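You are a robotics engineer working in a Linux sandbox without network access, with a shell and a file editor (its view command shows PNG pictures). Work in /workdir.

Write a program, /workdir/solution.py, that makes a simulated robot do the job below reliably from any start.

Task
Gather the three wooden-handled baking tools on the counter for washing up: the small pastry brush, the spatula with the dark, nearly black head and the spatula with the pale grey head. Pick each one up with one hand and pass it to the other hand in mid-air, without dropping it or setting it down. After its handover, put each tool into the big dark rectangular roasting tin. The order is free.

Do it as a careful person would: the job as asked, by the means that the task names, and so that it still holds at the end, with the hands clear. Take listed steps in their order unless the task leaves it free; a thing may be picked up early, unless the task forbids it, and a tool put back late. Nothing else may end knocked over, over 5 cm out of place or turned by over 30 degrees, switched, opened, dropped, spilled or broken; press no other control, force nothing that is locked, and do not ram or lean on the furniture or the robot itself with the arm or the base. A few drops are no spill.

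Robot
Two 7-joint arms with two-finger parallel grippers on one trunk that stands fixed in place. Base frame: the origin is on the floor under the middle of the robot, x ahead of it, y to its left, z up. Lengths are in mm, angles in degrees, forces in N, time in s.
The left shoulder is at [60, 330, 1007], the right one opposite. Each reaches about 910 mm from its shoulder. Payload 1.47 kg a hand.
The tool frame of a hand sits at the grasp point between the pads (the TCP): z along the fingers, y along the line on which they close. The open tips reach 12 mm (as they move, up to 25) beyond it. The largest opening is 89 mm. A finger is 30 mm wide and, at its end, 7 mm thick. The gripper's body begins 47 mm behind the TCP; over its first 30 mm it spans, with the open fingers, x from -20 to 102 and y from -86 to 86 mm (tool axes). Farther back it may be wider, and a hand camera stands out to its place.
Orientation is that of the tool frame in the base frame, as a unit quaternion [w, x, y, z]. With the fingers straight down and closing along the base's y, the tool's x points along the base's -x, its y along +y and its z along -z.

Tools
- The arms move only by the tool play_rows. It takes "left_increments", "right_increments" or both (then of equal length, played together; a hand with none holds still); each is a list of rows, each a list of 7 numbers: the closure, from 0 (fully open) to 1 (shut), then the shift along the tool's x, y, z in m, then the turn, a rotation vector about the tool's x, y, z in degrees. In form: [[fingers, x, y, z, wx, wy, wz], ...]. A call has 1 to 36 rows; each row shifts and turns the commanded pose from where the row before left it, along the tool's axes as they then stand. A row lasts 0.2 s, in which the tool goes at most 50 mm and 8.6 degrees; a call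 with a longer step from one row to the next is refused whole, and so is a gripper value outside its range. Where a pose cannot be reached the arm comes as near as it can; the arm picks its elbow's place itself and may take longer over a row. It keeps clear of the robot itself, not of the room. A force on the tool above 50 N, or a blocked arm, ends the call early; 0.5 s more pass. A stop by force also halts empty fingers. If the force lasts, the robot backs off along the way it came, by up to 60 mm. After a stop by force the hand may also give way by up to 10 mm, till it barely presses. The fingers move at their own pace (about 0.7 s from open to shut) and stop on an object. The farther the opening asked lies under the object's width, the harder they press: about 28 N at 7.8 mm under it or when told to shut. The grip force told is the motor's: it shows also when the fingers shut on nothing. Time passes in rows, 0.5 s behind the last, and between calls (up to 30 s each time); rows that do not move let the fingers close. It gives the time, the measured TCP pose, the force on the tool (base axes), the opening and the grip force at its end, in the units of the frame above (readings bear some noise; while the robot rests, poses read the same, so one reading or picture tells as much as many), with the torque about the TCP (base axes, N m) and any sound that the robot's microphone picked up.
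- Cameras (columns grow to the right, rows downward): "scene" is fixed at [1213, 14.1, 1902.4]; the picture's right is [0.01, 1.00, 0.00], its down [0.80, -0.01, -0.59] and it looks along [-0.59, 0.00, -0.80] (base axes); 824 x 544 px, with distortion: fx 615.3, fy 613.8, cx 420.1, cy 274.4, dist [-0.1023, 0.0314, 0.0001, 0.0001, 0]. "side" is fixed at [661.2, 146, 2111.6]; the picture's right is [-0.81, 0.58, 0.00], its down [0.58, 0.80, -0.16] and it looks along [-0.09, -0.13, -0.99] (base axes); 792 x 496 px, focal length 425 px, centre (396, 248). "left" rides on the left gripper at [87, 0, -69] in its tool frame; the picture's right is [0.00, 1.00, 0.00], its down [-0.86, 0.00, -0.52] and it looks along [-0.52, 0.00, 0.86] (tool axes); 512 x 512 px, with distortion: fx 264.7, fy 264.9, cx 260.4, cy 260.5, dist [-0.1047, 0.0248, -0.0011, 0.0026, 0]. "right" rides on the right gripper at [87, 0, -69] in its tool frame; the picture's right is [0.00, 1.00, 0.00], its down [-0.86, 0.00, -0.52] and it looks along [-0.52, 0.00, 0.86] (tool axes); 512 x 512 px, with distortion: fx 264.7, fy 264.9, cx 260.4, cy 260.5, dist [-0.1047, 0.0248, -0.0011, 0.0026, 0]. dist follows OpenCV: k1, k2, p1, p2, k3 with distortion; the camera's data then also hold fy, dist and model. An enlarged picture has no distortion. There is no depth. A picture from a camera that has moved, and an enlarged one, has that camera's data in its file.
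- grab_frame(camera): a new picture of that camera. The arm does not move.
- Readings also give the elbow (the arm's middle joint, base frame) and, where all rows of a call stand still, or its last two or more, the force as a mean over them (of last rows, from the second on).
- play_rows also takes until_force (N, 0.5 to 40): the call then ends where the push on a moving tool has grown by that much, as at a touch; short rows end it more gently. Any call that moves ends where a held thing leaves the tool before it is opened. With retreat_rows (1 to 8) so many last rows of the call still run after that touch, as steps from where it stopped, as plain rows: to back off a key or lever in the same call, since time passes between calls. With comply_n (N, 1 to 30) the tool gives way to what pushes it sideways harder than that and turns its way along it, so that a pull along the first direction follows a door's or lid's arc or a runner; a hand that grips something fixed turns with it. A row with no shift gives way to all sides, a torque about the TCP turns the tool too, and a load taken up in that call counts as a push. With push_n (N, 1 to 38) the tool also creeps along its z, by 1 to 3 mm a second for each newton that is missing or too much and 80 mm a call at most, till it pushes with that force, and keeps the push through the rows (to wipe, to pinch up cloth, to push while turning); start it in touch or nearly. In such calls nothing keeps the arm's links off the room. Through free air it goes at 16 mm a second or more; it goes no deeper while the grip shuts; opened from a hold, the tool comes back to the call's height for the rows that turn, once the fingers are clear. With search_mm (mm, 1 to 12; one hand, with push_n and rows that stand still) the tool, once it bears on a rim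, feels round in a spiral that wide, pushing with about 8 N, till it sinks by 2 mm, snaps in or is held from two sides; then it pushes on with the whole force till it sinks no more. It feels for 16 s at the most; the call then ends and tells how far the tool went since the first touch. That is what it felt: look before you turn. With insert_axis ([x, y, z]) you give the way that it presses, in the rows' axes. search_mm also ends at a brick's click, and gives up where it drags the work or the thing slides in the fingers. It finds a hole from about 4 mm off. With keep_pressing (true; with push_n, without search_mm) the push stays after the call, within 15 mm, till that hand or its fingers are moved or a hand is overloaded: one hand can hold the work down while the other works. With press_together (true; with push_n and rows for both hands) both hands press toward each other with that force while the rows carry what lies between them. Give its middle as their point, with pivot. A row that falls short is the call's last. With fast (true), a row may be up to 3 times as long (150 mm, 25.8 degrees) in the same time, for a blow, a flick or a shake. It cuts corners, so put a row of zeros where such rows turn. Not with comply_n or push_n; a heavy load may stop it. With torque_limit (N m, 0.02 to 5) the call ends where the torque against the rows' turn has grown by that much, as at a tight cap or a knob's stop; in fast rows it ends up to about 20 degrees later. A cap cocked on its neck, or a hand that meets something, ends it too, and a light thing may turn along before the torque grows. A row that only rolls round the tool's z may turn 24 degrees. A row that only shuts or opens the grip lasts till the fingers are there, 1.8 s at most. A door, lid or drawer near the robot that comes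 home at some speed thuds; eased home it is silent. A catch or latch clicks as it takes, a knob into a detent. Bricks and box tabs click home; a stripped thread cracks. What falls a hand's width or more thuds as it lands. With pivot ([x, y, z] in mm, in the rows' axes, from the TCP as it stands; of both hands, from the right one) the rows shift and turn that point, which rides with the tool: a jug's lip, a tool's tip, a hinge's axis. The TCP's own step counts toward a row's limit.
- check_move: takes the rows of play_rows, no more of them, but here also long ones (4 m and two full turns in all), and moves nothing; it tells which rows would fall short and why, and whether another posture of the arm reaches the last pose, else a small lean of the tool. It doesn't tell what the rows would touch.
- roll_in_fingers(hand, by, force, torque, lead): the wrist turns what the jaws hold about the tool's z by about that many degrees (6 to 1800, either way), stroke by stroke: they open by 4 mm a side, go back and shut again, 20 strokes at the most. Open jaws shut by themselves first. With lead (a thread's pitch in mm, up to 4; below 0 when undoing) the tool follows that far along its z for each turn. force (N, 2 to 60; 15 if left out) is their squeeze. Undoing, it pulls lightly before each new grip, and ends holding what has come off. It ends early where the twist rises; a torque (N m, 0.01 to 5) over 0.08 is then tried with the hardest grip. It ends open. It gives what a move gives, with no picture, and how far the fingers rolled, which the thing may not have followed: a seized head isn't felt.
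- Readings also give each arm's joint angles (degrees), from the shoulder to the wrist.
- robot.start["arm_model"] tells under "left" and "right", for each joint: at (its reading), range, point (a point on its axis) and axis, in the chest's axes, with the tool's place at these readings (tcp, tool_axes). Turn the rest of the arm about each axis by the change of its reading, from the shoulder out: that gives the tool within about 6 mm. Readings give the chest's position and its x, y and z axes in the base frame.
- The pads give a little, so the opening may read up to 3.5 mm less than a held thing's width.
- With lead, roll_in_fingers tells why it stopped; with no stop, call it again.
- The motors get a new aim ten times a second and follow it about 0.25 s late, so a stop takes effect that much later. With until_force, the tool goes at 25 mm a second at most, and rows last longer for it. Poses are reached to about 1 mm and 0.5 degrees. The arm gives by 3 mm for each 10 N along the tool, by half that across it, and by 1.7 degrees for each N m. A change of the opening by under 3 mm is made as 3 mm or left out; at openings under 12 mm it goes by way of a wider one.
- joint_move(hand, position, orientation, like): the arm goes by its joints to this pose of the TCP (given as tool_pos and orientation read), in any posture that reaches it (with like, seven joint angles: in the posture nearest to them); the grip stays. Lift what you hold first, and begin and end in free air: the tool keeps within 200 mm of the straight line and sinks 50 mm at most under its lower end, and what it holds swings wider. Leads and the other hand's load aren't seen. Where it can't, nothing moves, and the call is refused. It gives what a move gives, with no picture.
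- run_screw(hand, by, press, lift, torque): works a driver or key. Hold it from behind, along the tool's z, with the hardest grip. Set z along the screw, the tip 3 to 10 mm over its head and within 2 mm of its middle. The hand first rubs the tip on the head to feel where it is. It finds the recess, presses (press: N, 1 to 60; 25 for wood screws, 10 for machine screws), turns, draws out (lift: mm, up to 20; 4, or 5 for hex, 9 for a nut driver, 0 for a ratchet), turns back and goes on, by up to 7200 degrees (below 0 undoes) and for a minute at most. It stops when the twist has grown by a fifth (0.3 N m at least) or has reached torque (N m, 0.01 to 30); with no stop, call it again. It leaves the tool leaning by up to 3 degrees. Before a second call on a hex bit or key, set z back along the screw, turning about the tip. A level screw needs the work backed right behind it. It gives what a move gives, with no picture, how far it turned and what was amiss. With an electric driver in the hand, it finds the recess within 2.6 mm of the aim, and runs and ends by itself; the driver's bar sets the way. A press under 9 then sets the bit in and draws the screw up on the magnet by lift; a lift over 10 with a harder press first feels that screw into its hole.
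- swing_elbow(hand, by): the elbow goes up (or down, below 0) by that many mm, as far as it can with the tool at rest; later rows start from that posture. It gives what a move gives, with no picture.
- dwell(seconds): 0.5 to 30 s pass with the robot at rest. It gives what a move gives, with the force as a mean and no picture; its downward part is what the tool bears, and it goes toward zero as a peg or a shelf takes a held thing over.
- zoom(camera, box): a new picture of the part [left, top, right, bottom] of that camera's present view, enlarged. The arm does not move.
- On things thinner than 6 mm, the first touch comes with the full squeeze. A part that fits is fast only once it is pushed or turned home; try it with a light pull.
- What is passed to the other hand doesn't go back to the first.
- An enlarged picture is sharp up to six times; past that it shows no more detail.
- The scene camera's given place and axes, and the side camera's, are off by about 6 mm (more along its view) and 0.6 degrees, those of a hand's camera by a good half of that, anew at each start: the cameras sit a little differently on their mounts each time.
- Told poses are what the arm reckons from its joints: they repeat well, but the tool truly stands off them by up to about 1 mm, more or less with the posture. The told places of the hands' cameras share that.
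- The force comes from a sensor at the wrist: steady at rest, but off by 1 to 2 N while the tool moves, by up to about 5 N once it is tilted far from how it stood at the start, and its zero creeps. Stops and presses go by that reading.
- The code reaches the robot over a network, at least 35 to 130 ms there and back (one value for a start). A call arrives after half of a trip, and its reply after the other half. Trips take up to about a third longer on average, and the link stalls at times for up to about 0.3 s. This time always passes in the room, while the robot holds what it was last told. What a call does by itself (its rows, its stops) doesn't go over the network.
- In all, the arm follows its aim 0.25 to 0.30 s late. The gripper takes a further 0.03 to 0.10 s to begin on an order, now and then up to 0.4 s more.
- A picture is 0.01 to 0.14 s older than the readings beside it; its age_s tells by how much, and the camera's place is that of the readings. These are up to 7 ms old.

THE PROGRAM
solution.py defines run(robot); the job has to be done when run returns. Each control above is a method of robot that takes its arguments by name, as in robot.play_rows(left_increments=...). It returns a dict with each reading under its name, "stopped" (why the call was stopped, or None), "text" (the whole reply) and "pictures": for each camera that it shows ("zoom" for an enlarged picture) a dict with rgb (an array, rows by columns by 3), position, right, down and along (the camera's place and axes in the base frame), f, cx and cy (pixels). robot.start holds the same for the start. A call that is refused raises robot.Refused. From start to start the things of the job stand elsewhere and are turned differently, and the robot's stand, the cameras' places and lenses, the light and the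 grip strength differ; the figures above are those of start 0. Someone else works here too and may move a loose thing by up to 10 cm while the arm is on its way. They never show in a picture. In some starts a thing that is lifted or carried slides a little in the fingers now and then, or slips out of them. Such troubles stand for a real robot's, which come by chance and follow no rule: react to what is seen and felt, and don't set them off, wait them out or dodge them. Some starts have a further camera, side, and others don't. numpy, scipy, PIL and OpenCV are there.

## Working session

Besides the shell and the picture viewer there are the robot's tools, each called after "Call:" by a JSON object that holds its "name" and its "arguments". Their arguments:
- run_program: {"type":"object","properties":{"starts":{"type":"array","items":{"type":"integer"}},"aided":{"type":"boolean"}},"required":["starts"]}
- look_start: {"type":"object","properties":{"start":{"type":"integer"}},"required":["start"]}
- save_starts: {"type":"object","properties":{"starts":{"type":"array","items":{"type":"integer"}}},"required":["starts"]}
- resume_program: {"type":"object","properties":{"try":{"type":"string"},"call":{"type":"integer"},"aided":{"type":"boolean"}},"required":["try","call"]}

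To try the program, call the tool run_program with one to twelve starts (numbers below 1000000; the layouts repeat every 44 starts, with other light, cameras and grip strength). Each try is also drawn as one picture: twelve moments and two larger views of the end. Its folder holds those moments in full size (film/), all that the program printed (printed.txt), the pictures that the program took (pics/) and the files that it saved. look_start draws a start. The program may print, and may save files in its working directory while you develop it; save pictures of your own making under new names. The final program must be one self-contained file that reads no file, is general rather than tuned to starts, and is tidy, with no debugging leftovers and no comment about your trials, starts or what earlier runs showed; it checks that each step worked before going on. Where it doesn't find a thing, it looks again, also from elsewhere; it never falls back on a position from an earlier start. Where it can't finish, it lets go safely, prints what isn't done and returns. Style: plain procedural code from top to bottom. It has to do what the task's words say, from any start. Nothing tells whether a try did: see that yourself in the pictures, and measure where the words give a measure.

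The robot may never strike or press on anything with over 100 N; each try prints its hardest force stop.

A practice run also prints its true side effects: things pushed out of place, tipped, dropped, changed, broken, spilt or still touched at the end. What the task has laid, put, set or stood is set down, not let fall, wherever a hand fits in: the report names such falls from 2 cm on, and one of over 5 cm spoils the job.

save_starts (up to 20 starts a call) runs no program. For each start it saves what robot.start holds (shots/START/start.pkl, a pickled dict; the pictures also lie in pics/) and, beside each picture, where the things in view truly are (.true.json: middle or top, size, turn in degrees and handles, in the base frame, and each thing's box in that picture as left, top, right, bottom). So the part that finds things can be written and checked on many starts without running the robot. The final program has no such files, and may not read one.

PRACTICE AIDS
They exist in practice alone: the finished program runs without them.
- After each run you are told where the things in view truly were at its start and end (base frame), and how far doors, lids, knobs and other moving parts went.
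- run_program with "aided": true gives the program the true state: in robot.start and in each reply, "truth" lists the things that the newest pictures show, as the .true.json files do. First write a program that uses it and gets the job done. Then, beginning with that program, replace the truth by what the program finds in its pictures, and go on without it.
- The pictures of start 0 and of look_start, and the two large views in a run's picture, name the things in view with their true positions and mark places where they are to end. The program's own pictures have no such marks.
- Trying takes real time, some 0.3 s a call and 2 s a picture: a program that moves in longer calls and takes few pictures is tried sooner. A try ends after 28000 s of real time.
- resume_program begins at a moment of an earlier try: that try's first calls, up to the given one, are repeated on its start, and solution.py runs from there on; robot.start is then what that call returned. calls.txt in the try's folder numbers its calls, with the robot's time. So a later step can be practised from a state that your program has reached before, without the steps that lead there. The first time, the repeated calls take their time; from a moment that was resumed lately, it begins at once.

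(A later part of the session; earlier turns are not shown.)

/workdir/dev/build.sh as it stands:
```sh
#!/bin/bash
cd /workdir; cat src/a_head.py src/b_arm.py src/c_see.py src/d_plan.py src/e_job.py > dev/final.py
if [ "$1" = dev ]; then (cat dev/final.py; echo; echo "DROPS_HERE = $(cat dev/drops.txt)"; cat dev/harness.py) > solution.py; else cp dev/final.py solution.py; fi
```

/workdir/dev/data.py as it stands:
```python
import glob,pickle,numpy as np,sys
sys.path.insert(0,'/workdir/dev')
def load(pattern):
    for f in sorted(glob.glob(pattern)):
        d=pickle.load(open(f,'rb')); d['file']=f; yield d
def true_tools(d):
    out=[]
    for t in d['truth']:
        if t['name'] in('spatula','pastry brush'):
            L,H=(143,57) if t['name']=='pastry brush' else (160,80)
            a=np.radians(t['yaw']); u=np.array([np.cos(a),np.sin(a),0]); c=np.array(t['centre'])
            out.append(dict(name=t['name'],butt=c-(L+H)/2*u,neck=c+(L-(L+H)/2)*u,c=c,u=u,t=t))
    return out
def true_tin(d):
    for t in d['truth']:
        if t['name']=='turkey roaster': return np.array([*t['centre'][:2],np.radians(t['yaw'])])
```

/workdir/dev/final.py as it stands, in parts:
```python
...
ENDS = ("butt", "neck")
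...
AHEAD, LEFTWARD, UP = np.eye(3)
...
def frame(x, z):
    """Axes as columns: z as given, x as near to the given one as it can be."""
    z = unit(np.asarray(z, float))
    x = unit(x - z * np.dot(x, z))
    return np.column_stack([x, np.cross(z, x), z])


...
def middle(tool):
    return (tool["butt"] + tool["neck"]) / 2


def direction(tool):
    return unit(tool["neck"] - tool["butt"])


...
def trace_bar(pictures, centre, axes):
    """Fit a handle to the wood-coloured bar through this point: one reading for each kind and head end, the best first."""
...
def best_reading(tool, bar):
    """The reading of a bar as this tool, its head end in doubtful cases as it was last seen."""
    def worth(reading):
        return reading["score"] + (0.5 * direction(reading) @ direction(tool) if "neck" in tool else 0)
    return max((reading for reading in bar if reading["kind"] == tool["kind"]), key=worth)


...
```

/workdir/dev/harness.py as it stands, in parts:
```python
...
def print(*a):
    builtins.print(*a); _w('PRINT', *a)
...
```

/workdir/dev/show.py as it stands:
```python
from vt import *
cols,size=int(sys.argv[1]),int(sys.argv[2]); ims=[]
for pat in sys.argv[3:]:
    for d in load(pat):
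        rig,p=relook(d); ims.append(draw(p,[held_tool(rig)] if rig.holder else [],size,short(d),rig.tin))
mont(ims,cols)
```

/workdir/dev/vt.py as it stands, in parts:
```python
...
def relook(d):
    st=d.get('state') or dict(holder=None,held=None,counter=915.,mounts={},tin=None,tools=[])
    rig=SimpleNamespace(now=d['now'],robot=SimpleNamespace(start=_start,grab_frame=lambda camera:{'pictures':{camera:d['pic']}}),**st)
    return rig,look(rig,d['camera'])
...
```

```bash
cd /workdir; dev/build.sh; ls runs | tail -8; grep -v '^   = tin_score' runs/013_start68/log.txt | grep -n 'INJECT' ; tail -150 runs/013_start68/log.txt | cut -c1-230 | head -120
```

```text
012_start66
012_start67
013_start68
013_start69
013_start70
013_start71
013_start72
013_start73
35:INJECT drop take_up>pick_up>back_off>slide
80:INJECT drop hand_over>present>travel
96:INJECT drop lay_in_tin>travel
PRINT Setback: the right hand found no way down to the pale spatula.
389 625.6 r recover [528, -81, 1070] F [0.3, 0.5, 0.2] w 88.8 35.5 q [24, 10, 4, 88, -1, 82, 29]   
390 627.0 r recover>back_off>slide [528, -81, 1169] F [0.5, -0.1, 0.3] w 88.8 35.5 q [25, 16, 4, 63, -1, 101, 29]   
391 629.1 r recover>rest>travel [380, -390, 1265] F [0.9, 0.1, 0.4] w 88.8 35.5 q [-16, -43, 0, 114, 8, 80, -15]   
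392 630.2 r recover>rest>set_opening [380, -390, 1265] F [0.8, -0.1, 0.4] w 88.8 88.4 q [-15, -43, 0, 114, 8, 80, -15]   
393 632.2 r find_things>survey>travel [480, -260, 1265] F [0.5, -0.3, 0.2] w 88.8 88.4 q [7, 4, 3, 61, 0, 115, 10]   
394 PIC 106 right survey counter 915.4 tin [559.0, -315.0, -17.0]
395 634.1 r find_things>survey>travel [520, -300, 1266] F [0.6, 0.5, 0.4] w 88.8 88.4 q [18, -9, 2, 86, -30, 90, 66]   
396 PIC 107 right survey counter 915.4 tin [559.0, -315.0, -17.0]
397 637.0 r find_things>survey>travel [560, -170, 1265] F [0.4, 0.0, 0.2] w 88.8 88.4 q [15, -7, -5, 87, 18, 72, -36]   
398 PIC 108 right survey counter 915.4 tin [559.0, -315.0, -17.0]
399 638.7 r find_things>survey>rest>travel [379, -391, 1265] F [0.7, 0.1, 0.7] w 88.8 88.4 q [-15, -43, -1, 114, 8, 80, -15]   
400 641.2 l find_things>survey>travel [480, 261, 1265] F [0.1, 0.1, 0.2] w 88.8 88.4 q [6, 4, 4, 61, 0, 115, 10]   
401 PIC 109 left survey counter 915.4 tin [559.0, -315.0, -17.0]
402 644.0 l find_things>survey>travel [520, 300, 1265] F [-0.3, 0.2, -0.1] w 88.8 88.4 q [16, -9, 2, 87, -30, 90, 66]   
403 PIC 110 left survey counter 915.4 tin [559.0, -315.0, -17.0]
404 646.8 l find_things>survey>travel [560, 170, 1265] F [0.1, 0.0, 0.5] w 88.8 88.4 q [15, -7, -4, 87, 18, 73, -36]   
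405 PIC 111 left survey counter 915.4 tin [559.0, -315.0, -17.0]
406 648.5 l find_things>survey>rest>travel [380, 390, 1265] F [0.1, -0.2, 0.1] w 88.8 88.4 q [-16, -43, 0, 114, 8, 80, -15]   
   = find_tin 0.40 [558.5, -315.0, -17.0]
407 656.6 r find_things>survey>look_over_tin>travel [524, -315, 1264] F [0.5, 0.5, 0.3] w 88.8 88.4 q [2, -22, 0, 102, -1, 67, 3]   
408 PIC 112 right lookovertin counter 915.4 tin [559.0, -315.0, -17.0]
   = find_tin 1.04 [558.8, -314.1, -17.5]
409 658.3 r find_things>survey>rest>travel [379, -390, 1265] F [0.7, -0.1, 0.3] w 88.8 88.4 q [-16, -43, 0, 114, 8, 80, -15]   
   = identify 5 bars; spatula [541, 367, 922] -101 sc 4.7 cov 0.99 pale -0.1 | spatula [547, -71, 922] -3 sc 4.2 cov 0.91 pale 1.0 | brush [591, -19, 922] 81 sc 3.8 cov 0.97 pale 0.7
410 666.4 l take_up>pick_up>hover_over>stand_off>travel [559, 45, 1150] F [-0.7, 0.1, 0.6] w 88.8 88.4 q [30, 28, -1, 49, 0, 103, -70]   
411 667.4 l take_up>pick_up>hover_over>stand_off>travel [597, 23, 1070] F [0.0, -0.1, 0.1] w 88.8 88.4 q [30, 34, -1, 53, 0, 93, -69]   
412 PIC 113 left lookfor counter 915.4 tin [559.0, -314.0, -18.0]
   = identify 2 bars; brush [591, -7, 922] 81 sc 3.3 cov 0.82 pale 0.5 | None | spatula [540, -82, 922] 1 sc 4.0 cov 0.88 pale 0.8
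413 668.6 l take_up>pick_up>hover_over>stand_off>travel [598, 35, 1070] F [-0.3, 0.0, -0.1] w 88.8 88.4 q [29, 32, -1, 57, 0, 92, -70]   
414 669.8 l take_up>pick_up>hover_over>set_opening [598, 35, 1069] F [0.2, 0.3, 0.0] w 35.5 88.4 q [29, 32, -1, 57, 0, 92, -70]   
415 673.7 l take_up>pick_up>hover_over>feel_toward>slide [598, 34, 986] F [0.1, 0.4, 0.2] w 35.5 88.4 q [29, 29, 0, 75, 0, 76, -70]   
416 PIC 114 left stillinplace counter 915.4 tin [559.0, -314.0, -18.0]
   = still_in_place True
417 675.7 l take_up>pick_up>feel_toward>slide [598, 34, 952] F [-0.1, 0.4, -0.1] w 35.5 88.4 q [29, 29, 0, 80, 0, 71, -70]   
418 678.3 l take_up>pick_up>feel_toward>slide [598, 34, 940] F [-0.3, 0.2, 0.8] w 35.5 88.4 q [29, 30, 0, 81, 0, 69, -70] stopped in row 10 (left hand): the force on the tool changed by as much as was asked; the   
419 679.5 l take_up>pick_up>feel_toward>slide [598, 34, 940] F [-0.1, 0.4, 0.6] w 35.5 88.4 q [29, 30, 0, 81, 0, 69, -70] stopped in row 4 (left hand): the force on the tool changed by as much as was asked; the c  
420 680.5 l take_up>pick_up>set_opening [598, 34, 941] F [0.4, -0.2, 1.6] w 14.1 88.4 q [29, 30, 0, 81, 0, 69, -70]   
421 681.9 l take_up>pick_up>slide [598, 35, 984] F [0.0, 0.4, -0.4] w 14.1 88.4 q [28, 29, 0, 75, 0, 76, -70]   | l inhand [30, 0, 18] think [14, 0, 18] z [957.0, 975.0]
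422 683.4 l take_up>pick_up>back_off>slide [598, 34, 1083] F [0.0, 0.2, -0.7] w 14.1 88.4 q [28, 33, 1, 52, -1, 95, -70]   | l inhand [31, 0, 18] think [14, 0, 18] z [1056.0, 1074.0]
423 684.8 l hand_over>present>travel [520, 100, 1116] F [-0.3, 0.1, -0.4] w 14.1 88.4 q [26, 8, 1, 82, 0, 89, -72]   | l inhand [30, 0, 18] think [14, 0, 18] z [1089.0, 1107.0]
424 687.5 l hand_over>present>travel [520, 100, 1115] F [-0.1, 0.2, -0.6] w 14.1 88.4 q [30, 8, -4, 82, 0, 89, 26]   | l inhand [31, 0, 18] think [14, 0, 18] z [1088.0, 1106.0]
425 690.2 l hand_over>present>travel [528, 19, 1116] F [0.1, -0.2, 2.4] w 14.1 88.4 q [10, 6, -1, 118, 95, 82, -35]   | l inhand [30, 0, 18] think [14, 0, 18] z [1096.0, 1134.0]
426 692.2 r hand_over>measure_held>travel [511, -25, 1234] F [0.7, 0.3, 0.8] w 14.1 88.4 q [34, -5, 2, 89, -6, 68, 40]   | l inhand [30, 0, 17] think [14, 0, 18] z [1096.0, 1134.0]
427 PIC 115 right measureheld counter 915.5 tin [559.0, -314.0, -18.0]
428 693.6 r hand_over>measure_held>travel [518, -69, 1220] F [0.8, 0.0, 0.3] w 14.1 88.4 q [23, -14, 0, 106, 23, 55, 22]   | l inhand [30, -1, 18] think [14, 0, 18] z [1096.0, 1134.0]
429 PIC 116 right measureheld counter 915.5 tin [559.0, -314.0, -18.0]
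   = measure_held None [135.0, -0.0, 18.0] [-10.0, -0.0, 17.0]
430 695.9 r hand_over>travel [584, -102, 1116] F [0.8, -0.4, 0.3] w 14.1 88.4 q [-2, 15, 0, 107, 89, 92, -32]   | l inhand [30, -1, 17] think [35, 0, 17] z [1096.0, 1134.0]
431 697.0 r hand_over>set_opening [583, -101, 1116] F [0.4, -0.4, 0.0] w 14.1 50.3 q [-2, 15, 0, 107, 89, 92, -32]   | l inhand [30, -1, 17] think [35, 0, 17] z [1096.0, 1134.0]
432 698.0 r hand_over>slide [584, -71, 1115] F [0.6, -0.4, 0.0] w 14.1 50.3 q [0, 16, 2, 107, 91, 88, -33]   | l inhand [30, -1, 17] think [35, 0, 17] z [1096.0, 1134.0]
433 701.0 r hand_over>feel_toward>slide [584, -12, 1116] F [0.5, -0.6, -0.1] w 14.1 50.3 q [4, 16, 5, 106, 94, 81, -32]   | l inhand [30, -1, 17] think [35, 0, 17] z [1096.0, 1134.0]
434 702.1 r hand_over>set_opening [584, -12, 1115] F [0.5, 0.0, 0.0] w 14.1 13.7 q [4, 17, 5, 106, 94, 81, -33]   | l inhand [30, -1, 18] think [35, 0, 17] z [1097.0, 1136.0]
435 703.3 l hand_over>set_opening [528, 18, 1115] F [0.3, 0.0, 2.4] w 50.3 13.7 q [10, 6, -1, 118, 95, 83, -36]   | r inhand [-26, -1, 11] think [-22, 0, 12] z [1098.0, 1136.0]
436 704.6 l hand_over>back_off>slide [528, 109, 1116] F [0.3, -0.1, 2.0] w 50.3 13.7 q [3, 6, -7, 119, 88, 93, -35]   | r inhand [-26, -1, 11] think [-22, 0, 12] z [1098.0, 1136.0]
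437 707.0 l hand_over>rest>travel [380, 391, 1266] F [0.0, 0.0, -0.1] w 50.3 13.7 q [-16, -43, -1, 114, 8, 80, -16]   | r inhand [-26, -1, 12] think [-22, 0, 12] z [1098.0, 1136.0]
438 708.1 l hand_over>rest>set_opening [380, 390, 1265] F [0.1, 0.1, 0.7] w 88.4 13.7 q [-16, -43, 0, 114, 8, 80, -16]   | r inhand [-26, -1, 12] think [-22, 0, 12] z [1098.0, 1136.0]
439 710.9 r lay_in_tin>travel [560, -82, 1126] F [0.7, 0.2, 0.1] w 88.4 13.7 q [26, 20, 1, 66, 0, 95, 27]   | r inhand [-26, -1, 11] think [-22, 0, 12] z [1106.0, 1124.0]
440 712.5 r lay_in_tin>lower_into_tin>look_over_tin>travel [524, -314, 1265] F [0.6, 0.1, 0.8] w 88.4 13.7 q [3, -22, 0, 102, -2, 66, 3]   | r inhand [-27, -1, 10] think [-22, 0, 12] z [1181.0, 1304.0]
441 PIC 117 right lookovertin counter 915.5 tin [559.0, -314.0, -18.0]
   = find_tin 0.66 [558.8, -315.3, -17.0]
   = tin_score 0.64
442 715.0 r lay_in_tin>lower_into_tin>travel [529, -244, 1186] F [0.6, 0.1, 0.0] w 88.4 13.7 q [10, 4, 3, 76, -5, 99, 30]   | r inhand [-27, 0, 10] think [-22, 0, 12] z [1159.0, 1189.0]
443 PIC 118 scene lowerintotin counter 915.5 tin [559.0, -314.0, -18.0]
   = find_tin 0.82 [564.2, -313.7, -19.5]
444 716.3 r lay_in_tin>lower_into_tin>travel [565, -366, 1101] F [0.9, 0.1, 0.2] w 88.4 13.7 q [2, 4, -4, 90, -4, 83, 16]   | r inhand [-26, -1, 10] think [-22, 0, 12] z [1074.0, 1104.0]
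445 717.5 r lay_in_tin>lower_into_tin>slide [565, -365, 1040] F [0.6, -0.1, 0.3] w 88.4 13.7 q [1, 4, -4, 101, -4, 73, 16]   | r inhand [-26, -1, 11] think [-22, 0, 12] z [1013.0, 1043.0]
446 PIC 119 scene tinhasmoved counter 915.5 tin [559.0, -314.0, -18.0]
   = find_tin 0.53 [567.2, -317.8, -17.5]
   = tin_score 0.51
   = tin_has_moved False
447 721.5 r lay_in_tin>lower_into_tin>feel_toward>slide [564, -365, 962] F [0.3, 0.0, 0.0] w 88.4 13.7 q [1, 6, -4, 112, -5, 61, 17]   | r inhand [-26, -1, 10] think [-22, 0, 12] z [935.0, 964.0]
448 723.2 r lay_in_tin>lower_into_tin>feel_toward>slide [564, -365, 950] F [0.7, 0.2, 0.3] w 88.4 13.7 q [1, 6, -4, 113, -5, 59, 17]   | r inhand [-26, -1, 10] think [-22, 0, 12] z [923.0, 953.0]
449 PIC 120 scene tinhasmoved counter 915.5 tin [559.0, -314.0, -18.0]
   = find_tin 0.55 [564.6, -312.8, -19.5]
   = tin_score 0.55
   = tin_has_moved False
450 724.5 r lay_in_tin>set_opening [564, -365, 950] F [0.6, 0.2, 0.6] w 88.4 25.2 q [1, 6, -4, 113, -5, 59, 17]   
451 725.8 r lay_in_tin>rise>slide [565, -365, 1039] F [0.3, 0.1, 0.5] w 88.4 25.2 q [2, 4, -3, 101, -5, 74, 17]   
452 727.2 r lay_in_tin>rise>slide [564, -365, 1129] F [1.0, 0.1, 0.4] w 88.4 25.2 q [2, 5, -3, 84, -5, 89, 16]   
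453 728.6 r lay_in_tin>set_opening [564, -365, 1130] F [0.8, 0.3, 0.4] w 88.4 88.8 q [2, 5, -3, 84, -5, 89, 16]   
454 729.9 r lay_in_tin>look_over_tin>travel [523, -314, 1265] F [0.1, 0.4, 0.6] w 88.4 88.8 q [5, -22, -1, 103, -2, 66, 3]   
455 PIC 121 right lookovertin counter 915.5 tin [559.0, -314.0, -18.0]
   = find_tin 1.02 [558.8, -314.1, -17.5]
456 732.2 r lay_in_tin>rest>travel [380, -390, 1265] F [1.1, 0.2, 0.2] w 88.4 88.8 q [-15, -43, 0, 114, 7, 80, -15]   
   = identify 1 bars; brush [568, -366, 926] 163 sc 4.4 cov 1.00 pale 0.8
PRINT The pastry brush was passed to the right hand and lies in the tin.
457 735.3 l take_up>pick_up>hover_over>stand_off>travel [532, 316, 1149] F [0.0, 0.5, 0.1] w 88.4 88.8 q [0, 1, 2, 86, 0, 93, 81]   
458 736.4 l take_up>pick_up>hover_over>stand_off>travel [532, 317, 1070] F [-0.4, 0.5, -0.1] w 88.4 88.8 q [-1, -2, 2, 102, 0, 80, 81]   
459 PIC 122 left lookfor counter 915.5 tin [559.0, -314.0, -18.0]
   = identify 1 bars; spatula [538, 360, 922] -101 sc 4.6 cov 0.97 pale -1.0 | None | None
460 737.6 l take_up>pick_up>hover_over>stand_off>travel [529, 310, 1070] F [-0.4, 0.3, 0.4] w 88.4 88.8 q [0, -2, 3, 103, 0, 79, 82]   
461 738.8 l take_up>pick_up>hover_over>set_opening [528, 310, 1070] F [0.2, 0.5, 0.2] w 35.9 88.8 q [0, -2, 3, 102, 0, 80, 81]   
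462 742.7 l take_up>pick_up>hover_over>feel_toward>slide [529, 310, 985] F [0.0, 0.4, 0.3] w 35.9 88.8 q [0, -1, 3, 115, 0, 66, 81]   
463 PIC 123 left stillinplace counter 915.5 tin [559.0, -314.0, -18.0]
   = still_in_place True
464 744.7 l take_up>pick_up>feel_toward>slide [527, 310, 952] F [0.0, 0.2, 0.2] w 35.9 88.8 q [0, 1, 3, 119, 0, 61, 81]   
465 747.3 l take_up>pick_up>feel_toward>slide [528, 310, 940] F [-0.5, 0.4, 0.9] w 35.9 88.8 q [0, 1, 3, 120, 0, 59, 81] stopped in row 10 (left hand): the force on the tool changed by as much as was asked; the   
466 748.4 l take_up>pick_up>feel_toward>slide [528, 310, 940] F [-0.5, 0.3, 0.9] w 35.9 88.8 q [0, 1, 3, 120, 0, 59, 81] stopped in row 3 (left hand): the force on the tool changed by as much as was asked; the c  
467 749.6 l take_up>pick_up>set_opening [528, 310, 941] F [0.1, 0.3, 1.8] w 13.7 88.8 q [0, 1, 3, 120, 0, 59, 81]   
468 750.9 l take_up>pick_up>slide [528, 310, 984] F [-0.2, 0.6, -0.8] w 13.7 88.8 q [0, -1, 3, 115, 0, 66, 81]   | l inhand [11, -1, 19] think [12, 0, 18] z [956.0, 975.0]
469 752.3 l take_up>pick_up>back_off>slide [528, 310, 1084] F [0.4, 0.7, -1.2] w 13.7 88.8 q [0, -2, 2, 100, 0, 82, 81]   | l inhand [11, -1, 18] think [12, 0, 18] z [1055.0, 1074.0]
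470 753.6 l hand_over>present>travel [520, 100, 1115] F [-0.3, 0.5, -0.5] w 13.7 88.8 q [26, 8, 0, 82, 0, 89, 105]   | l inhand [10, -1, 18] think [12, 0, 18] z [1087.0, 1106.0]
471 755.9 l hand_over>present>travel [519, 100, 1116] F [-0.1, 0.4, -0.4] w 13.7 88.8 q [22, 8, 5, 83, -1, 89, 27]   | l inhand [11, -1, 19] think [12, 0, 18] z [1087.0, 1107.0]
472 758.6 l hand_over>present>travel [519, 19, 1115] F [0.1, -0.1, 1.8] w 13.7 88.8 q [11, 5, -2, 120, 96, 83, -36]   | l inhand [11, -1, 19] think [12, 0, 18] z [1088.0, 1141.0]
473 761.2 r hand_over>measure_held>travel [511, -27, 1235] F [0.9, 0.3, 0.2] w 13.7 88.8 q [34, -5, 2, 89, -6, 68, 40]   | l inhand [11, -1, 18] think [12, 0, 18] z [1088.0, 1141.0]
474 PIC 124 right measureheld counter 915.4 tin [559.0, -314.0, -18.0]
475 763.4 r hand_over>measure_held>travel [518, -68, 1219] F [1.0, 0.2, 0.4] w 13.7 88.8 q [22, -14, 1, 106, 24, 55, 22]   | l inhand [11, -1, 18] think [12, 0, 18] z [1088.0, 1141.0]
476 PIC 125 right measureheld counter 915.4 tin [559.0, -314.0, -18.0]
   = measure_held None [135.0, 0.0, 19.0] [-27.0, 0.0, 18.0]
477 765.6 r hand_over>travel [574, -102, 1115] F [1.1, -0.3, 0.1] w 13.7 88.8 q [-1, 14, -1, 109, 89, 92, -33]   | l inhand [11, -1, 18] think [15, 0, 18] z [1088.0, 1141.0]
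478 766.8 r hand_over>set_opening [574, -102, 1116] F [0.9, -0.2, 0.1] w 13.7 50.0 q [-1, 14, -1, 109, 89, 92, -33]   | l inhand [11, -1, 18] think [15, 0, 18] z [1088.0, 1141.0]
479 767.8 r hand_over>slide [575, -72, 1115] F [0.7, -0.6, 0.2] w 13.7 50.0 q [1, 14, 0, 109, 91, 88, -33]   | l inhand [11, -1, 18] think [15, 0, 18] z [1088.0, 1141.0]
480 770.8 r hand_over>feel_toward>slide [575, -12, 1115] F [0.8, -0.4, 0.0] w 13.7 50.0 q [6, 15, 4, 108, 94, 81, -33]   | l inhand [11, -1, 18] think [15, 0, 18] z [1088.0, 1141.0]
481 771.9 r hand_over>set_opening [575, -12, 1114] F [0.5, 0.0, 0.2] w 13.7 13.3 q [6, 15, 4, 108, 94, 81, -33]   | l inhand [11, -1, 18] think [15, 0, 18] z [1088.0, 1142.0]
482 773.1 l hand_over>set_opening [519, 18, 1115] F [-0.3, 0.3, 2.5] w 50.3 13.3 q [11, 5, -1, 120, 95, 82, -35]   | r inhand [-45, 0, 11] think [-41, 0, 12] z [1088.0, 1142.0]
483 774.5 l hand_over>back_off>slide [518, 108, 1115] F [0.0, 0.1, 2.3] w 50.3 13.3 q [4, 4, -7, 121, 88, 93, -35]   | r inhand [-45, 0, 11] think [-41, 0, 12] z [1088.0, 1142.0]
484 776.8 l hand_over>rest>travel [380, 391, 1266] F [0.4, 0.8, 1.0] w 50.3 13.3 q [-16, -43, 0, 114, 8, 80, -15]   | r inhand [-45, 0, 12] think [-41, 0, 12] z [1088.0, 1142.0]
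485 778.0 l hand_over>rest>set_opening [380, 390, 1265] F [-0.1, 0.0, 0.6] w 88.8 13.3 q [-16, -43, 0, 114, 8, 80, -15]   | r inhand [-45, 0, 11] think [-41, 0, 12] z [1088.0, 1142.0]
486 780.7 r lay_in_tin>travel [561, -82, 1126] F [0.7, 0.4, 0.0] w 88.8 13.3 q [26, 20, 0, 66, 0, 95, 26]   | r inhand [-46, -1, 11] think [-41, 0, 12] z [1106.0, 1125.0]
```

```bash
cd /workdir; ls runs/013_start68 runs/013_start68/film; cat runs/013_start68/printed.txt; cat runs/013_start71/printed.txt
```

```text
runs/013_start68:
calls.txt
data
film
film.png
log.txt
pics
printed.txt
solution.py

runs/013_start68/film:
00_0s.png
01_50s.png
02_82s.png
03_126s.png
04_178s.png
05_247s.png
06_318s.png
07_442s.png
08_627s.png
09_718s.png
10_786s.png
11_804s.png
(test: drop at ['pick_up', 'back_off', 'slide'] )
Setback: the left hand no longer holds the handle.
(test: drop at ['hand_over', 'present', 'travel'] )
(test: drop at ['lay_in_tin', 'travel'] )
Setback: the right hand no longer holds the handle.
Setback: the right hand found no way down to the pale spatula.
Setback: the right hand found no way down to the pale spatula.
Setback: the right hand found no way down to the pale spatula.
Setback: the right hand found no way down to the pale spatula.
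Setback: the right hand found no way down to the pale spatula.
The pastry brush was passed to the right hand and lies in the tin.
The dark spatula was passed to the right hand and lies in the tin.
Not done: the pale spatula isn't in the tin.
(test: drop at ['hand_over', 'slide'] )
(test: drop at ['lay_in_tin', 'lower_into_tin', 'travel'] )
Setback: the right hand no longer holds the handle.
The pale spatula was passed to the right hand and lies in the tin.
(test: drop at ['lay_in_tin', 'travel'] )
Setback: the right hand no longer holds the handle.
Setback: the right hand can't get at the pastry brush.
Setback: the right hand can't get at the pastry brush.
Setback: the right hand can't get at the pastry brush.
Setback: the right hand can't get at the pastry brush.
Setback: the right hand can't get at the pastry brush.
Not done: the pastry brush isn't in the tin.
```

```bash
cd /workdir; sed -n 96,165p runs/013_start68/log.txt | cut -c1-220
```

```text
INJECT drop lay_in_tin>travel
82 155.5 r lay_in_tin>travel [560, -80, 1126] F [0.4, -0.3, 0.2] w 88.8 0.0 q [26, 20, 2, 65, -1, 95, 27]   | r inhand [27, 0, 191] think [63, 0, 11] z [912.0, 958.0]
PRINT Setback: the right hand no longer holds the handle.
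83 157.1 r recover [560, -80, 1126] F [0.5, -0.2, 0.2] w 88.8 0.0 q [26, 20, 2, 65, -1, 95, 27]   
84 158.2 r recover>set_opening [560, -80, 1126] F [0.5, -0.1, 0.1] w 88.8 35.9 q [26, 20, 2, 65, -1, 95, 27]   
85 159.9 r recover>back_off>slide [511, -105, 1226] F [0.4, -0.4, 0.5] w 88.8 35.9 q [25, 18, 2, 49, -1, 113, 27]   
86 162.1 r recover>rest>travel [380, -390, 1265] F [0.5, -0.5, 0.2] w 88.8 35.9 q [-15, -43, -1, 114, 8, 80, -15]   
87 163.3 r recover>rest>set_opening [380, -390, 1265] F [0.5, -0.3, 0.2] w 88.8 88.8 q [-15, -43, -1, 114, 8, 80, -15]   
88 165.1 r find_things>survey>travel [480, -260, 1266] F [0.3, 0.0, 0.1] w 88.8 88.8 q [6, 4, 4, 61, 0, 115, 10]   
89 PIC 21 right survey counter 915.4 tin [559.0, -314.0, -18.0]
90 167.1 r find_things>survey>travel [520, -300, 1264] F [0.7, 0.1, 0.1] w 88.8 88.8 q [17, -9, 2, 86, -30, 90, 66]   
91 PIC 22 right survey counter 915.4 tin [559.0, -314.0, -18.0]
92 169.9 r find_things>survey>travel [560, -170, 1265] F [0.4, -0.3, 0.2] w 88.8 88.8 q [15, -7, -4, 87, 18, 72, -36]   
93 PIC 23 right survey counter 915.4 tin [559.0, -314.0, -18.0]
94 171.6 r find_things>survey>rest>travel [380, -390, 1265] F [0.8, 0.1, 0.4] w 88.8 88.8 q [-16, -43, 0, 114, 8, 80, -15]   
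95 173.4 l find_things>survey>travel [480, 260, 1265] F [0.0, 0.1, 0.0] w 88.8 88.8 q [5, 4, 5, 60, 0, 116, 10]   
96 PIC 24 left survey counter 915.4 tin [559.0, -314.0, -18.0]
97 175.3 l find_things>survey>travel [520, 300, 1265] F [-0.3, 0.0, 0.0] w 88.8 88.8 q [16, -9, 3, 87, -30, 90, 66]   
98 PIC 25 left survey counter 915.4 tin [559.0, -314.0, -18.0]
99 178.2 l find_things>survey>travel [560, 170, 1266] F [0.3, -0.3, 0.7] w 88.8 88.8 q [14, -7, -3, 87, 19, 73, -36]   
100 PIC 26 left survey counter 915.4 tin [559.0, -314.0, -18.0]
101 180.5 l find_things>survey>rest>travel [380, 390, 1265] F [-0.1, -0.3, 0.4] w 88.8 88.8 q [-16, -43, 0, 114, 8, 80, -15]   
   = find_tin 0.40 [559.5, -315.3, -17.0]
102 188.2 r find_things>survey>look_over_tin>travel [525, -315, 1265] F [0.6, -0.2, 0.9] w 88.8 88.8 q [2, -21, 0, 102, -1, 67, 3]   
103 PIC 27 right lookovertin counter 915.4 tin [559.0, -315.0, -17.0]
   = find_tin 1.00 [558.8, -314.1, -17.5]
104 190.5 r find_things>survey>rest>travel [380, -390, 1265] F [0.0, 0.0, 0.7] w 88.8 88.8 q [-15, -43, 0, 114, 8, 80, -15]   
   = identify 5 bars; spatula [541, 367, 922] -101 sc 4.8 cov 1.00 pale -0.1 | spatula [547, -71, 922] -3 sc 4.2 cov 0.91 pale 1.0 | brush [591, -19, 922] 81 sc 3.8 cov 0.95 pale 0.7
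105 198.5 r take_up>pick_up>hover_over>stand_off>travel [538, -71, 1149] F [0.3, -0.1, 0.4] w 88.8 88.8 q [28, 18, 1, 64, 0, 98, 32]   
106 200.4 r take_up>pick_up>hover_over>stand_off>travel [538, -70, 1070] F [0.5, 0.0, 0.5] w 88.8 88.8 q [28, 13, 1, 84, 0, 83, 32]   
107 PIC 28 right lookfor counter 915.4 tin [559.0, -314.0, -18.0]
   = identify 2 bars; spatula [537, -82, 922] 0 sc 4.0 cov 0.88 pale 1.0 | None | brush [592, -9, 922] 81 sc 3.0 cov 0.78 pale 1.0
108 201.6 r take_up>pick_up>hover_over>stand_off>travel [528, -82, 1070] F [0.2, -0.4, 0.5] w 88.8 88.8 q [27, 10, 1, 88, 0, 82, 28]   
109 202.8 r take_up>pick_up>hover_over>set_opening [528, -82, 1070] F [0.4, -0.2, 0.4] w 88.8 35.5 q [27, 10, 1, 87, 0, 82, 28]   
110 206.8 r take_up>pick_up>hover_over>feel_toward>slide [527, -81, 985] F [0.1, -0.2, 0.3] w 88.8 35.5 q [27, 11, 2, 101, 0, 68, 28]   
111 PIC 29 right stillinplace counter 915.4 tin [559.0, -314.0, -18.0]
   = still_in_place False
112 208.2 r take_up>pick_up>hover_over>back_off>slide [527, -82, 1070] F [0.3, -0.1, 0.0] w 88.8 35.5 q [26, 10, 2, 88, 0, 82, 28]   
113 209.2 r take_up>pick_up>hover_over>stand_off>travel [528, -82, 1070] F [0.4, 0.0, 0.0] w 88.8 35.5 q [26, 10, 2, 87, 0, 82, 28]   
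114 210.5 r take_up>pick_up>hover_over>set_opening [528, -82, 1070] F [0.5, 0.1, 0.3] w 88.8 88.4 q [26, 10, 2, 87, 0, 82, 28]   
115 PIC 30 right lookfor counter 915.4 tin [559.0, -314.0, -18.0]
   = identify 2 bars; spatula [537, -81, 922] -0 sc 4.1 cov 0.89 pale 1.0 | None | brush [592, -8, 922] 81 sc 2.9 cov 0.78 pale 1.0
116 211.7 r take_up>pick_up>hover_over>stand_off>travel [528, -80, 1070] F [0.4, 0.2, 0.5] w 88.8 88.4 q [27, 10, 2, 87, 0, 82, 28]   
117 212.8 r take_up>pick_up>hover_over>set_opening [529, -81, 1070] F [0.5, 0.2, 0.6] w 88.8 35.5 q [26, 10, 2, 87, 0, 82, 28]   
118 216.8 r take_up>pick_up>hover_over>feel_toward>slide [528, -81, 984] F [0.6, 0.0, -0.1] w 88.8 35.5 q [26, 11, 2, 101, -1, 68, 28]   
119 PIC 31 right stillinplace counter 915.4 tin [559.0, -314.0, -18.0]
   = still_in_place False
120 218.3 r take_up>pick_up>hover_over>back_off>slide [527, -81, 1070] F [0.3, 0.1, 0.2] w 88.8 35.5 q [26, 10, 2, 88, -1, 82, 29]   
121 219.2 r take_up>pick_up>hover_over>stand_off>travel [528, -80, 1070] F [0.8, -0.1, -0.3] w 88.8 35.5 q [26, 10, 2, 87, -1, 82, 28]   
122 220.3 r take_up>pick_up>hover_over>set_opening [528, -80, 1070] F [0.4, -0.5, 0.0] w 88.8 88.4 q [26, 10, 2, 87, -1, 82, 28]   
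123 PIC 32 right lookfor counter 915.4 tin [559.0, -314.0, -18.0]
   = identify 2 bars; spatula [537, -81, 922] -0 sc 4.1 cov 0.89 pale 1.0 | None | brush [593, -7, 922] 81 sc 2.8 cov 0.79 pale 1.0
124 221.5 r take_up>pick_up>hover_over>stand_off>travel [528, -80, 1070] F [0.7, -0.2, 0.2] w 88.8 88.4 q [26, 10, 2, 87, -1, 82, 28]   
125 222.7 r take_up>pick_up>hover_over>set_opening [528, -80, 1070] F [0.5, -0.2, 0.2] w 88.8 35.9 q [26, 10, 2, 87, -1, 82, 28]   
126 226.7 r take_up>pick_up>hover_over>feel_toward>slide [528, -80, 985] F [0.7, 0.3, 0.2] w 88.8 35.9 q [26, 11, 2, 100, -1, 68, 29]   
127 PIC 33 right stillinplace counter 915.4 tin [559.0, -314.0, -18.0]
   = still_in_place False
128 228.1 r take_up>pick_up>hover_over>back_off>slide [528, -80, 1070] F [0.5, 0.1, 0.0] w 88.8 35.9 q [26, 10, 3, 87, -1, 82, 29]   
129 229.1 r take_up>pick_up>hover_over>stand_off>travel [528, -80, 1071] F [0.2, 0.2, -0.1] w 88.8 35.9 q [26, 10, 3, 87, -1, 82, 29]   
130 230.3 r take_up>pick_up>hover_over>set_opening [528, -80, 1071] F [0.3, 0.1, -0.3] w 88.8 88.8 q [26, 10, 3, 87, -1, 82, 29]   
131 PIC 34 right lookfor counter 915.4 tin [559.0, -314.0, -18.0]
   = identify 2 bars; spatula [537, -81, 922] -0 sc 4.0 cov 0.89 pale 1.0 | None | brush [593, -8, 922] 81 sc 2.8 cov 0.79 pale 1.0
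132 231.4 r take_up>pick_up>hover_over>stand_off>travel [528, -80, 1071] F [0.3, 0.3, -0.1] w 88.8 88.8 q [26, 10, 3, 87, -1, 82, 29]   
133 232.6 r take_up>pick_up>hover_over>set_opening [528, -80, 1071] F [0.3, 0.2, -0.2] w 88.8 35.9 q [26, 10, 3, 87, -1, 82, 29]   
134 236.6 r take_up>pick_up>hover_over>feel_toward>slide [528, -81, 984] F [0.6, 0.1, 0.7] w 88.8 35.9 q [25, 11, 3, 101, -1, 68, 29]   
135 PIC 35 right stillinplace counter 915.4 tin [559.0, -314.0, -18.0]
   = still_in_place False
136 238.1 r take_up>pick_up>hover_over>back_off>slide [528, -81, 1069] F [0.3, -0.2, -0.3] w 88.8 35.9 q [25, 10, 3, 88, -1, 82, 29]   
137 239.1 r take_up>pick_up>hover_over>stand_off>travel [528, -81, 1070] F [0.3, -0.2, -0.2] w 88.8 35.9 q [25, 10, 3, 87, -1, 82, 29]   
138 240.3 r take_up>pick_up>hover_over>set_opening [528, -81, 1070] F [0.3, 0.0, -0.2] w 88.8 88.8 q [25, 10, 3, 87, -1, 82, 29]   
```

View /workdir/runs/013_start68/film.png

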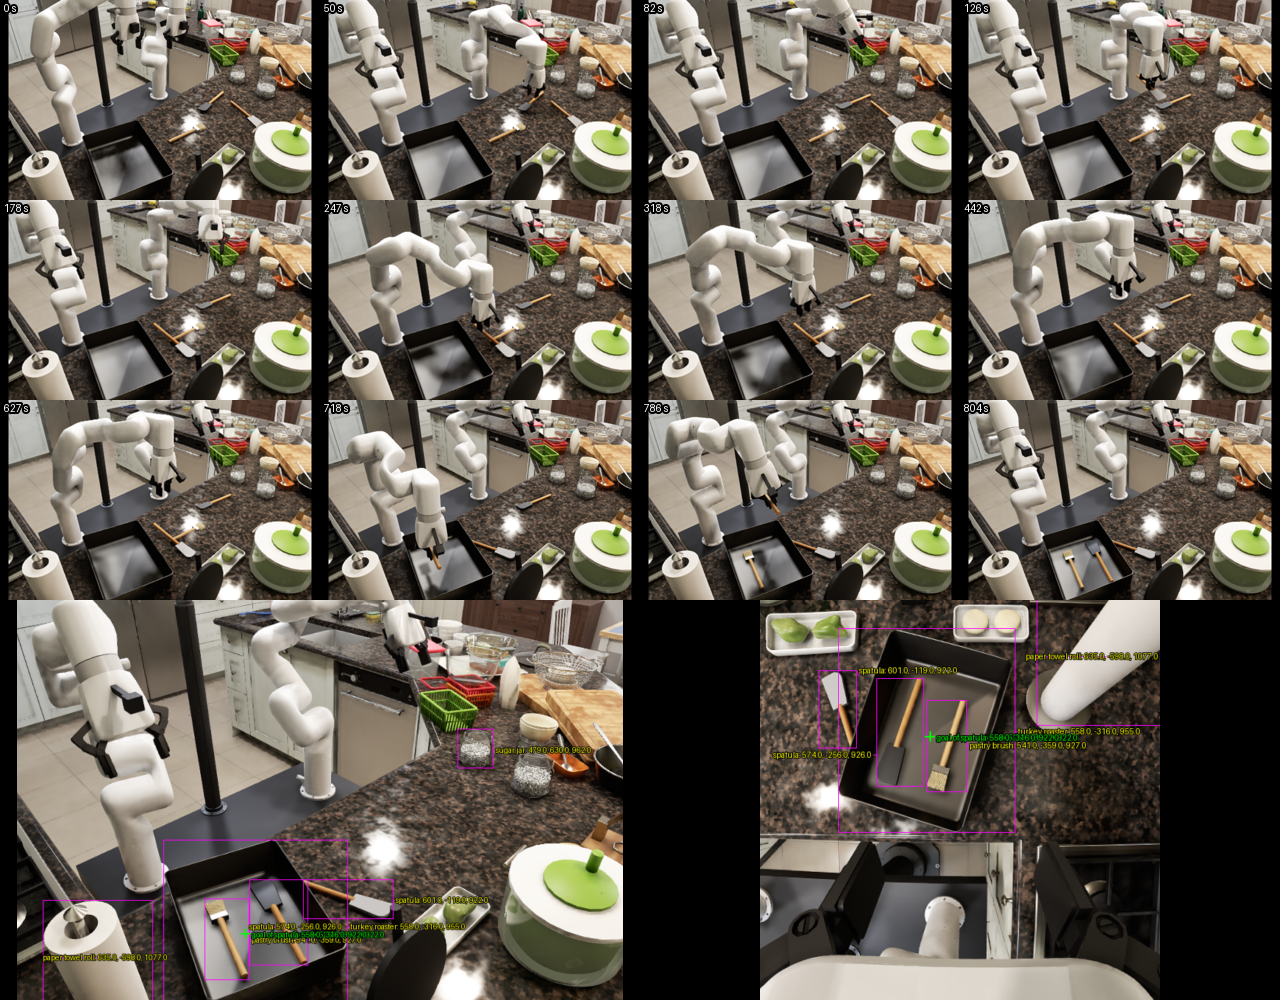

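```bash
cd /workdir; cat dev/vt.py; python dev/show.py 3 512 'runs/013_start68/data/02[789]*' ; ls runs/013_start71/data | tail -50 | head -12
```

```text
import sys; sys.path.insert(0,'/workdir/dev')
from data import *
import time
exec(open('/workdir/dev/final.py').read())
warnings.simplefilter('ignore')
_start=pickle.load(open('/workdir/shots/0/start.pkl','rb'))
def relook(d):
    st=d.get('state') or dict(holder=None,held=None,counter=915.,mounts={},tin=None,tools=[])
    rig=SimpleNamespace(now=d['now'],robot=SimpleNamespace(start=_start,grab_frame=lambda camera:{'pictures':{camera:d['pic']}}),**st)
    return rig,look(rig,d['camera'])
def mont(ims,cols,name='viz/a.png'):
    ims=list(ims)
    while len(ims)%cols: ims.append(ims[0]*0)
    cv2.imwrite(name,np.vstack([np.hstack(ims[i:i+cols]) for i in range(0,len(ims),cols)]))
def draw(p,tools=(),size=400,label='',tin=None,z=995):
    im=p['rgb'][:,:,::-1].copy(); bad=~np.isfinite(p['layers'][...,0]); im[bad]=im[bad]*0.7+np.array([70,0,0])
    for t in tools:
        a,b=project(p,np.array([t['butt'],t['neck']])).round().astype(int)
        cv2.line(im,tuple(a.tolist()),tuple(b.tolist()),(0,255,0) if t['kind']=='brush' else (255,255,0),1); cv2.circle(im,tuple(b.tolist()),5,(0,0,255),1)
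    if tin is not None:
        c=np.array([[1,1],[1,-1],[-1,-1],[-1,1],[1,1]])*TIN_HALF; P=np.vstack([np.linspace(a,b,20) for a,b in zip(c,c[1:])])
        P=np.r_[tin[:2],z]+P[:,:1]*heading(tin[2])+P[:,1:]*heading(tin[2]+np.pi/2)
        for q in project(p,P).round().astype(int): cv2.circle(im,tuple(q.tolist()),1,(0,0,255),-1)
    s=size/max(im.shape[:2]); im=cv2.resize(im,None,fx=s,fy=s,interpolation=cv2.INTER_AREA)
    c=np.zeros((size,size,3),np.uint8); c[:im.shape[0],:im.shape[1]]=im
    cv2.putText(c,label,(4,14),0,0.45,(0,255,255),1)
    return c
def short(d): return d['file'].split('/')[-3][-7:]+' '+d['file'].split('/')[-1][:-4]
026_scene_lowerintotin.pkl
027_scene_tinhasmoved.pkl
028_scene_tinhasmoved.pkl
029_right_lookovertin.pkl
030_left_lookfor.pkl
031_left_stillinplace.pkl
032_right_measureheld.pkl
033_right_measureheld.pkl
034_right_survey.pkl
035_right_survey.pkl
036_right_survey.pkl
037_left_survey.pkl
```

View /workdir/viz/a.png

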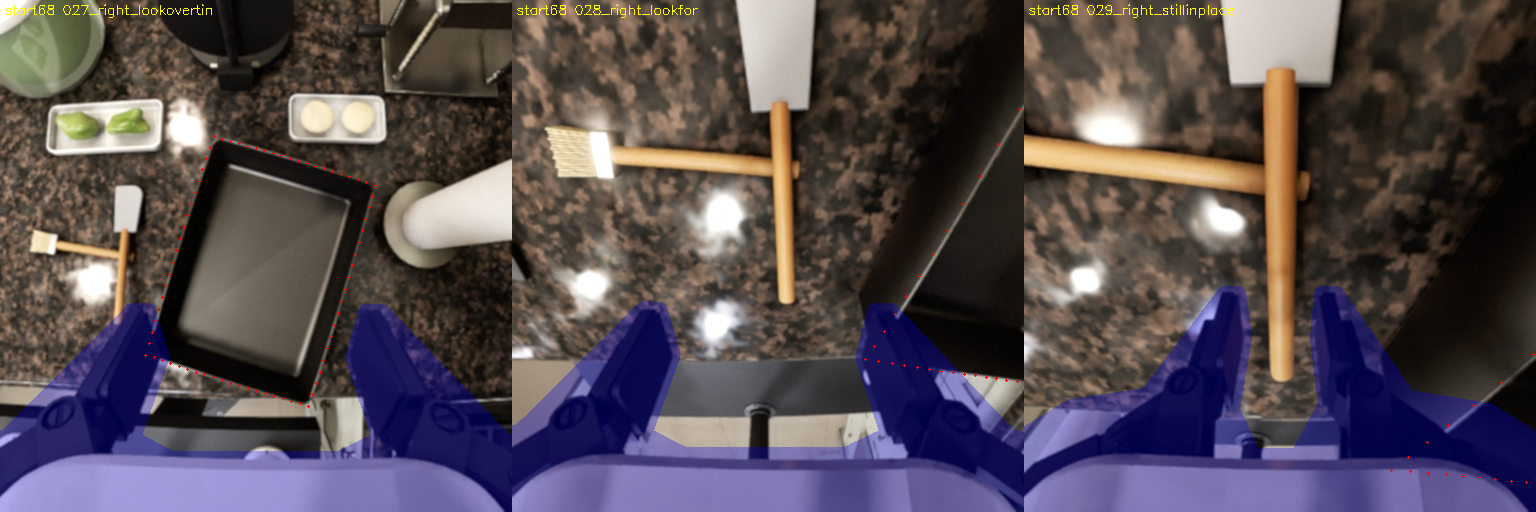

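```bash
cd /workdir; cat > /tmp/t.py <<'E'
exec(open('/workdir/dev/vt.py').read())
import glob
for f in sorted(glob.glob('runs/013_start68/data/0[23]*stillinplace*'))[:3]:
    d=pickle.load(open(f,'rb')); rig,p=relook(d); tool=rig.tools[1]
    bar=trace_bar([p],middle(tool),frame(direction(tool),UP)); r=best_reading(tool,bar)
    print(f, r['cover'], np.abs([(r[e]-tool[e])@frame(direction(tool),UP) for e in ENDS]).max(axis=0))
E
python /tmp/t.py; cat dev/sub.py; grep -n 'guard' src/*.py
```

```text
runs/013_start68/data/029_right_stillinplace.pkl 0.9539270603362425 [38.49987071  1.26793623  0.        ]
runs/013_start68/data/031_right_stillinplace.pkl 0.9537838752622958 [39.00034513  0.31251887  0.        ]
runs/013_start68/data/033_right_stillinplace.pkl 0.9603680475258533 [39.50010178  0.40387446  0.        ]
def sub(p, *pairs):
    s=open(p).read()
    for a,b in pairs:
        assert s.count(a)==1,(p,a,s.count(a))
        s=s.replace(a,b)
    open(p,'w').write(s)
def block(p,start,end,new):
    s=open(p).read(); i=s.index(start); j=s.index(end,i+1) if end else len(s)
    open(p,'w').write(s[:i]+new+s[j:])
src/b_arm.py:71:def slide(rig, hand, position, axes=None, step=25.0, guard=None):
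src/b_arm.py:72:    """Move in a straight line, with a guard only till the force has grown by that much. Gives the way that is left."""
src/b_arm.py:80:    options = {"until_force": guard} if guard else {}
src/b_arm.py:88:def feel_toward(rig, hand, position, step=12.0, guard=5):
src/b_arm.py:92:        before, left = left, slide(rig, hand, position, step=step, guard=guard)
src/e_job.py:118:        feel_toward(rig, hand, aim, step=1.6, guard=3)
src/e_job.py:121:            feel_toward(rig, hand, aim, step=1.0, guard=3)
```

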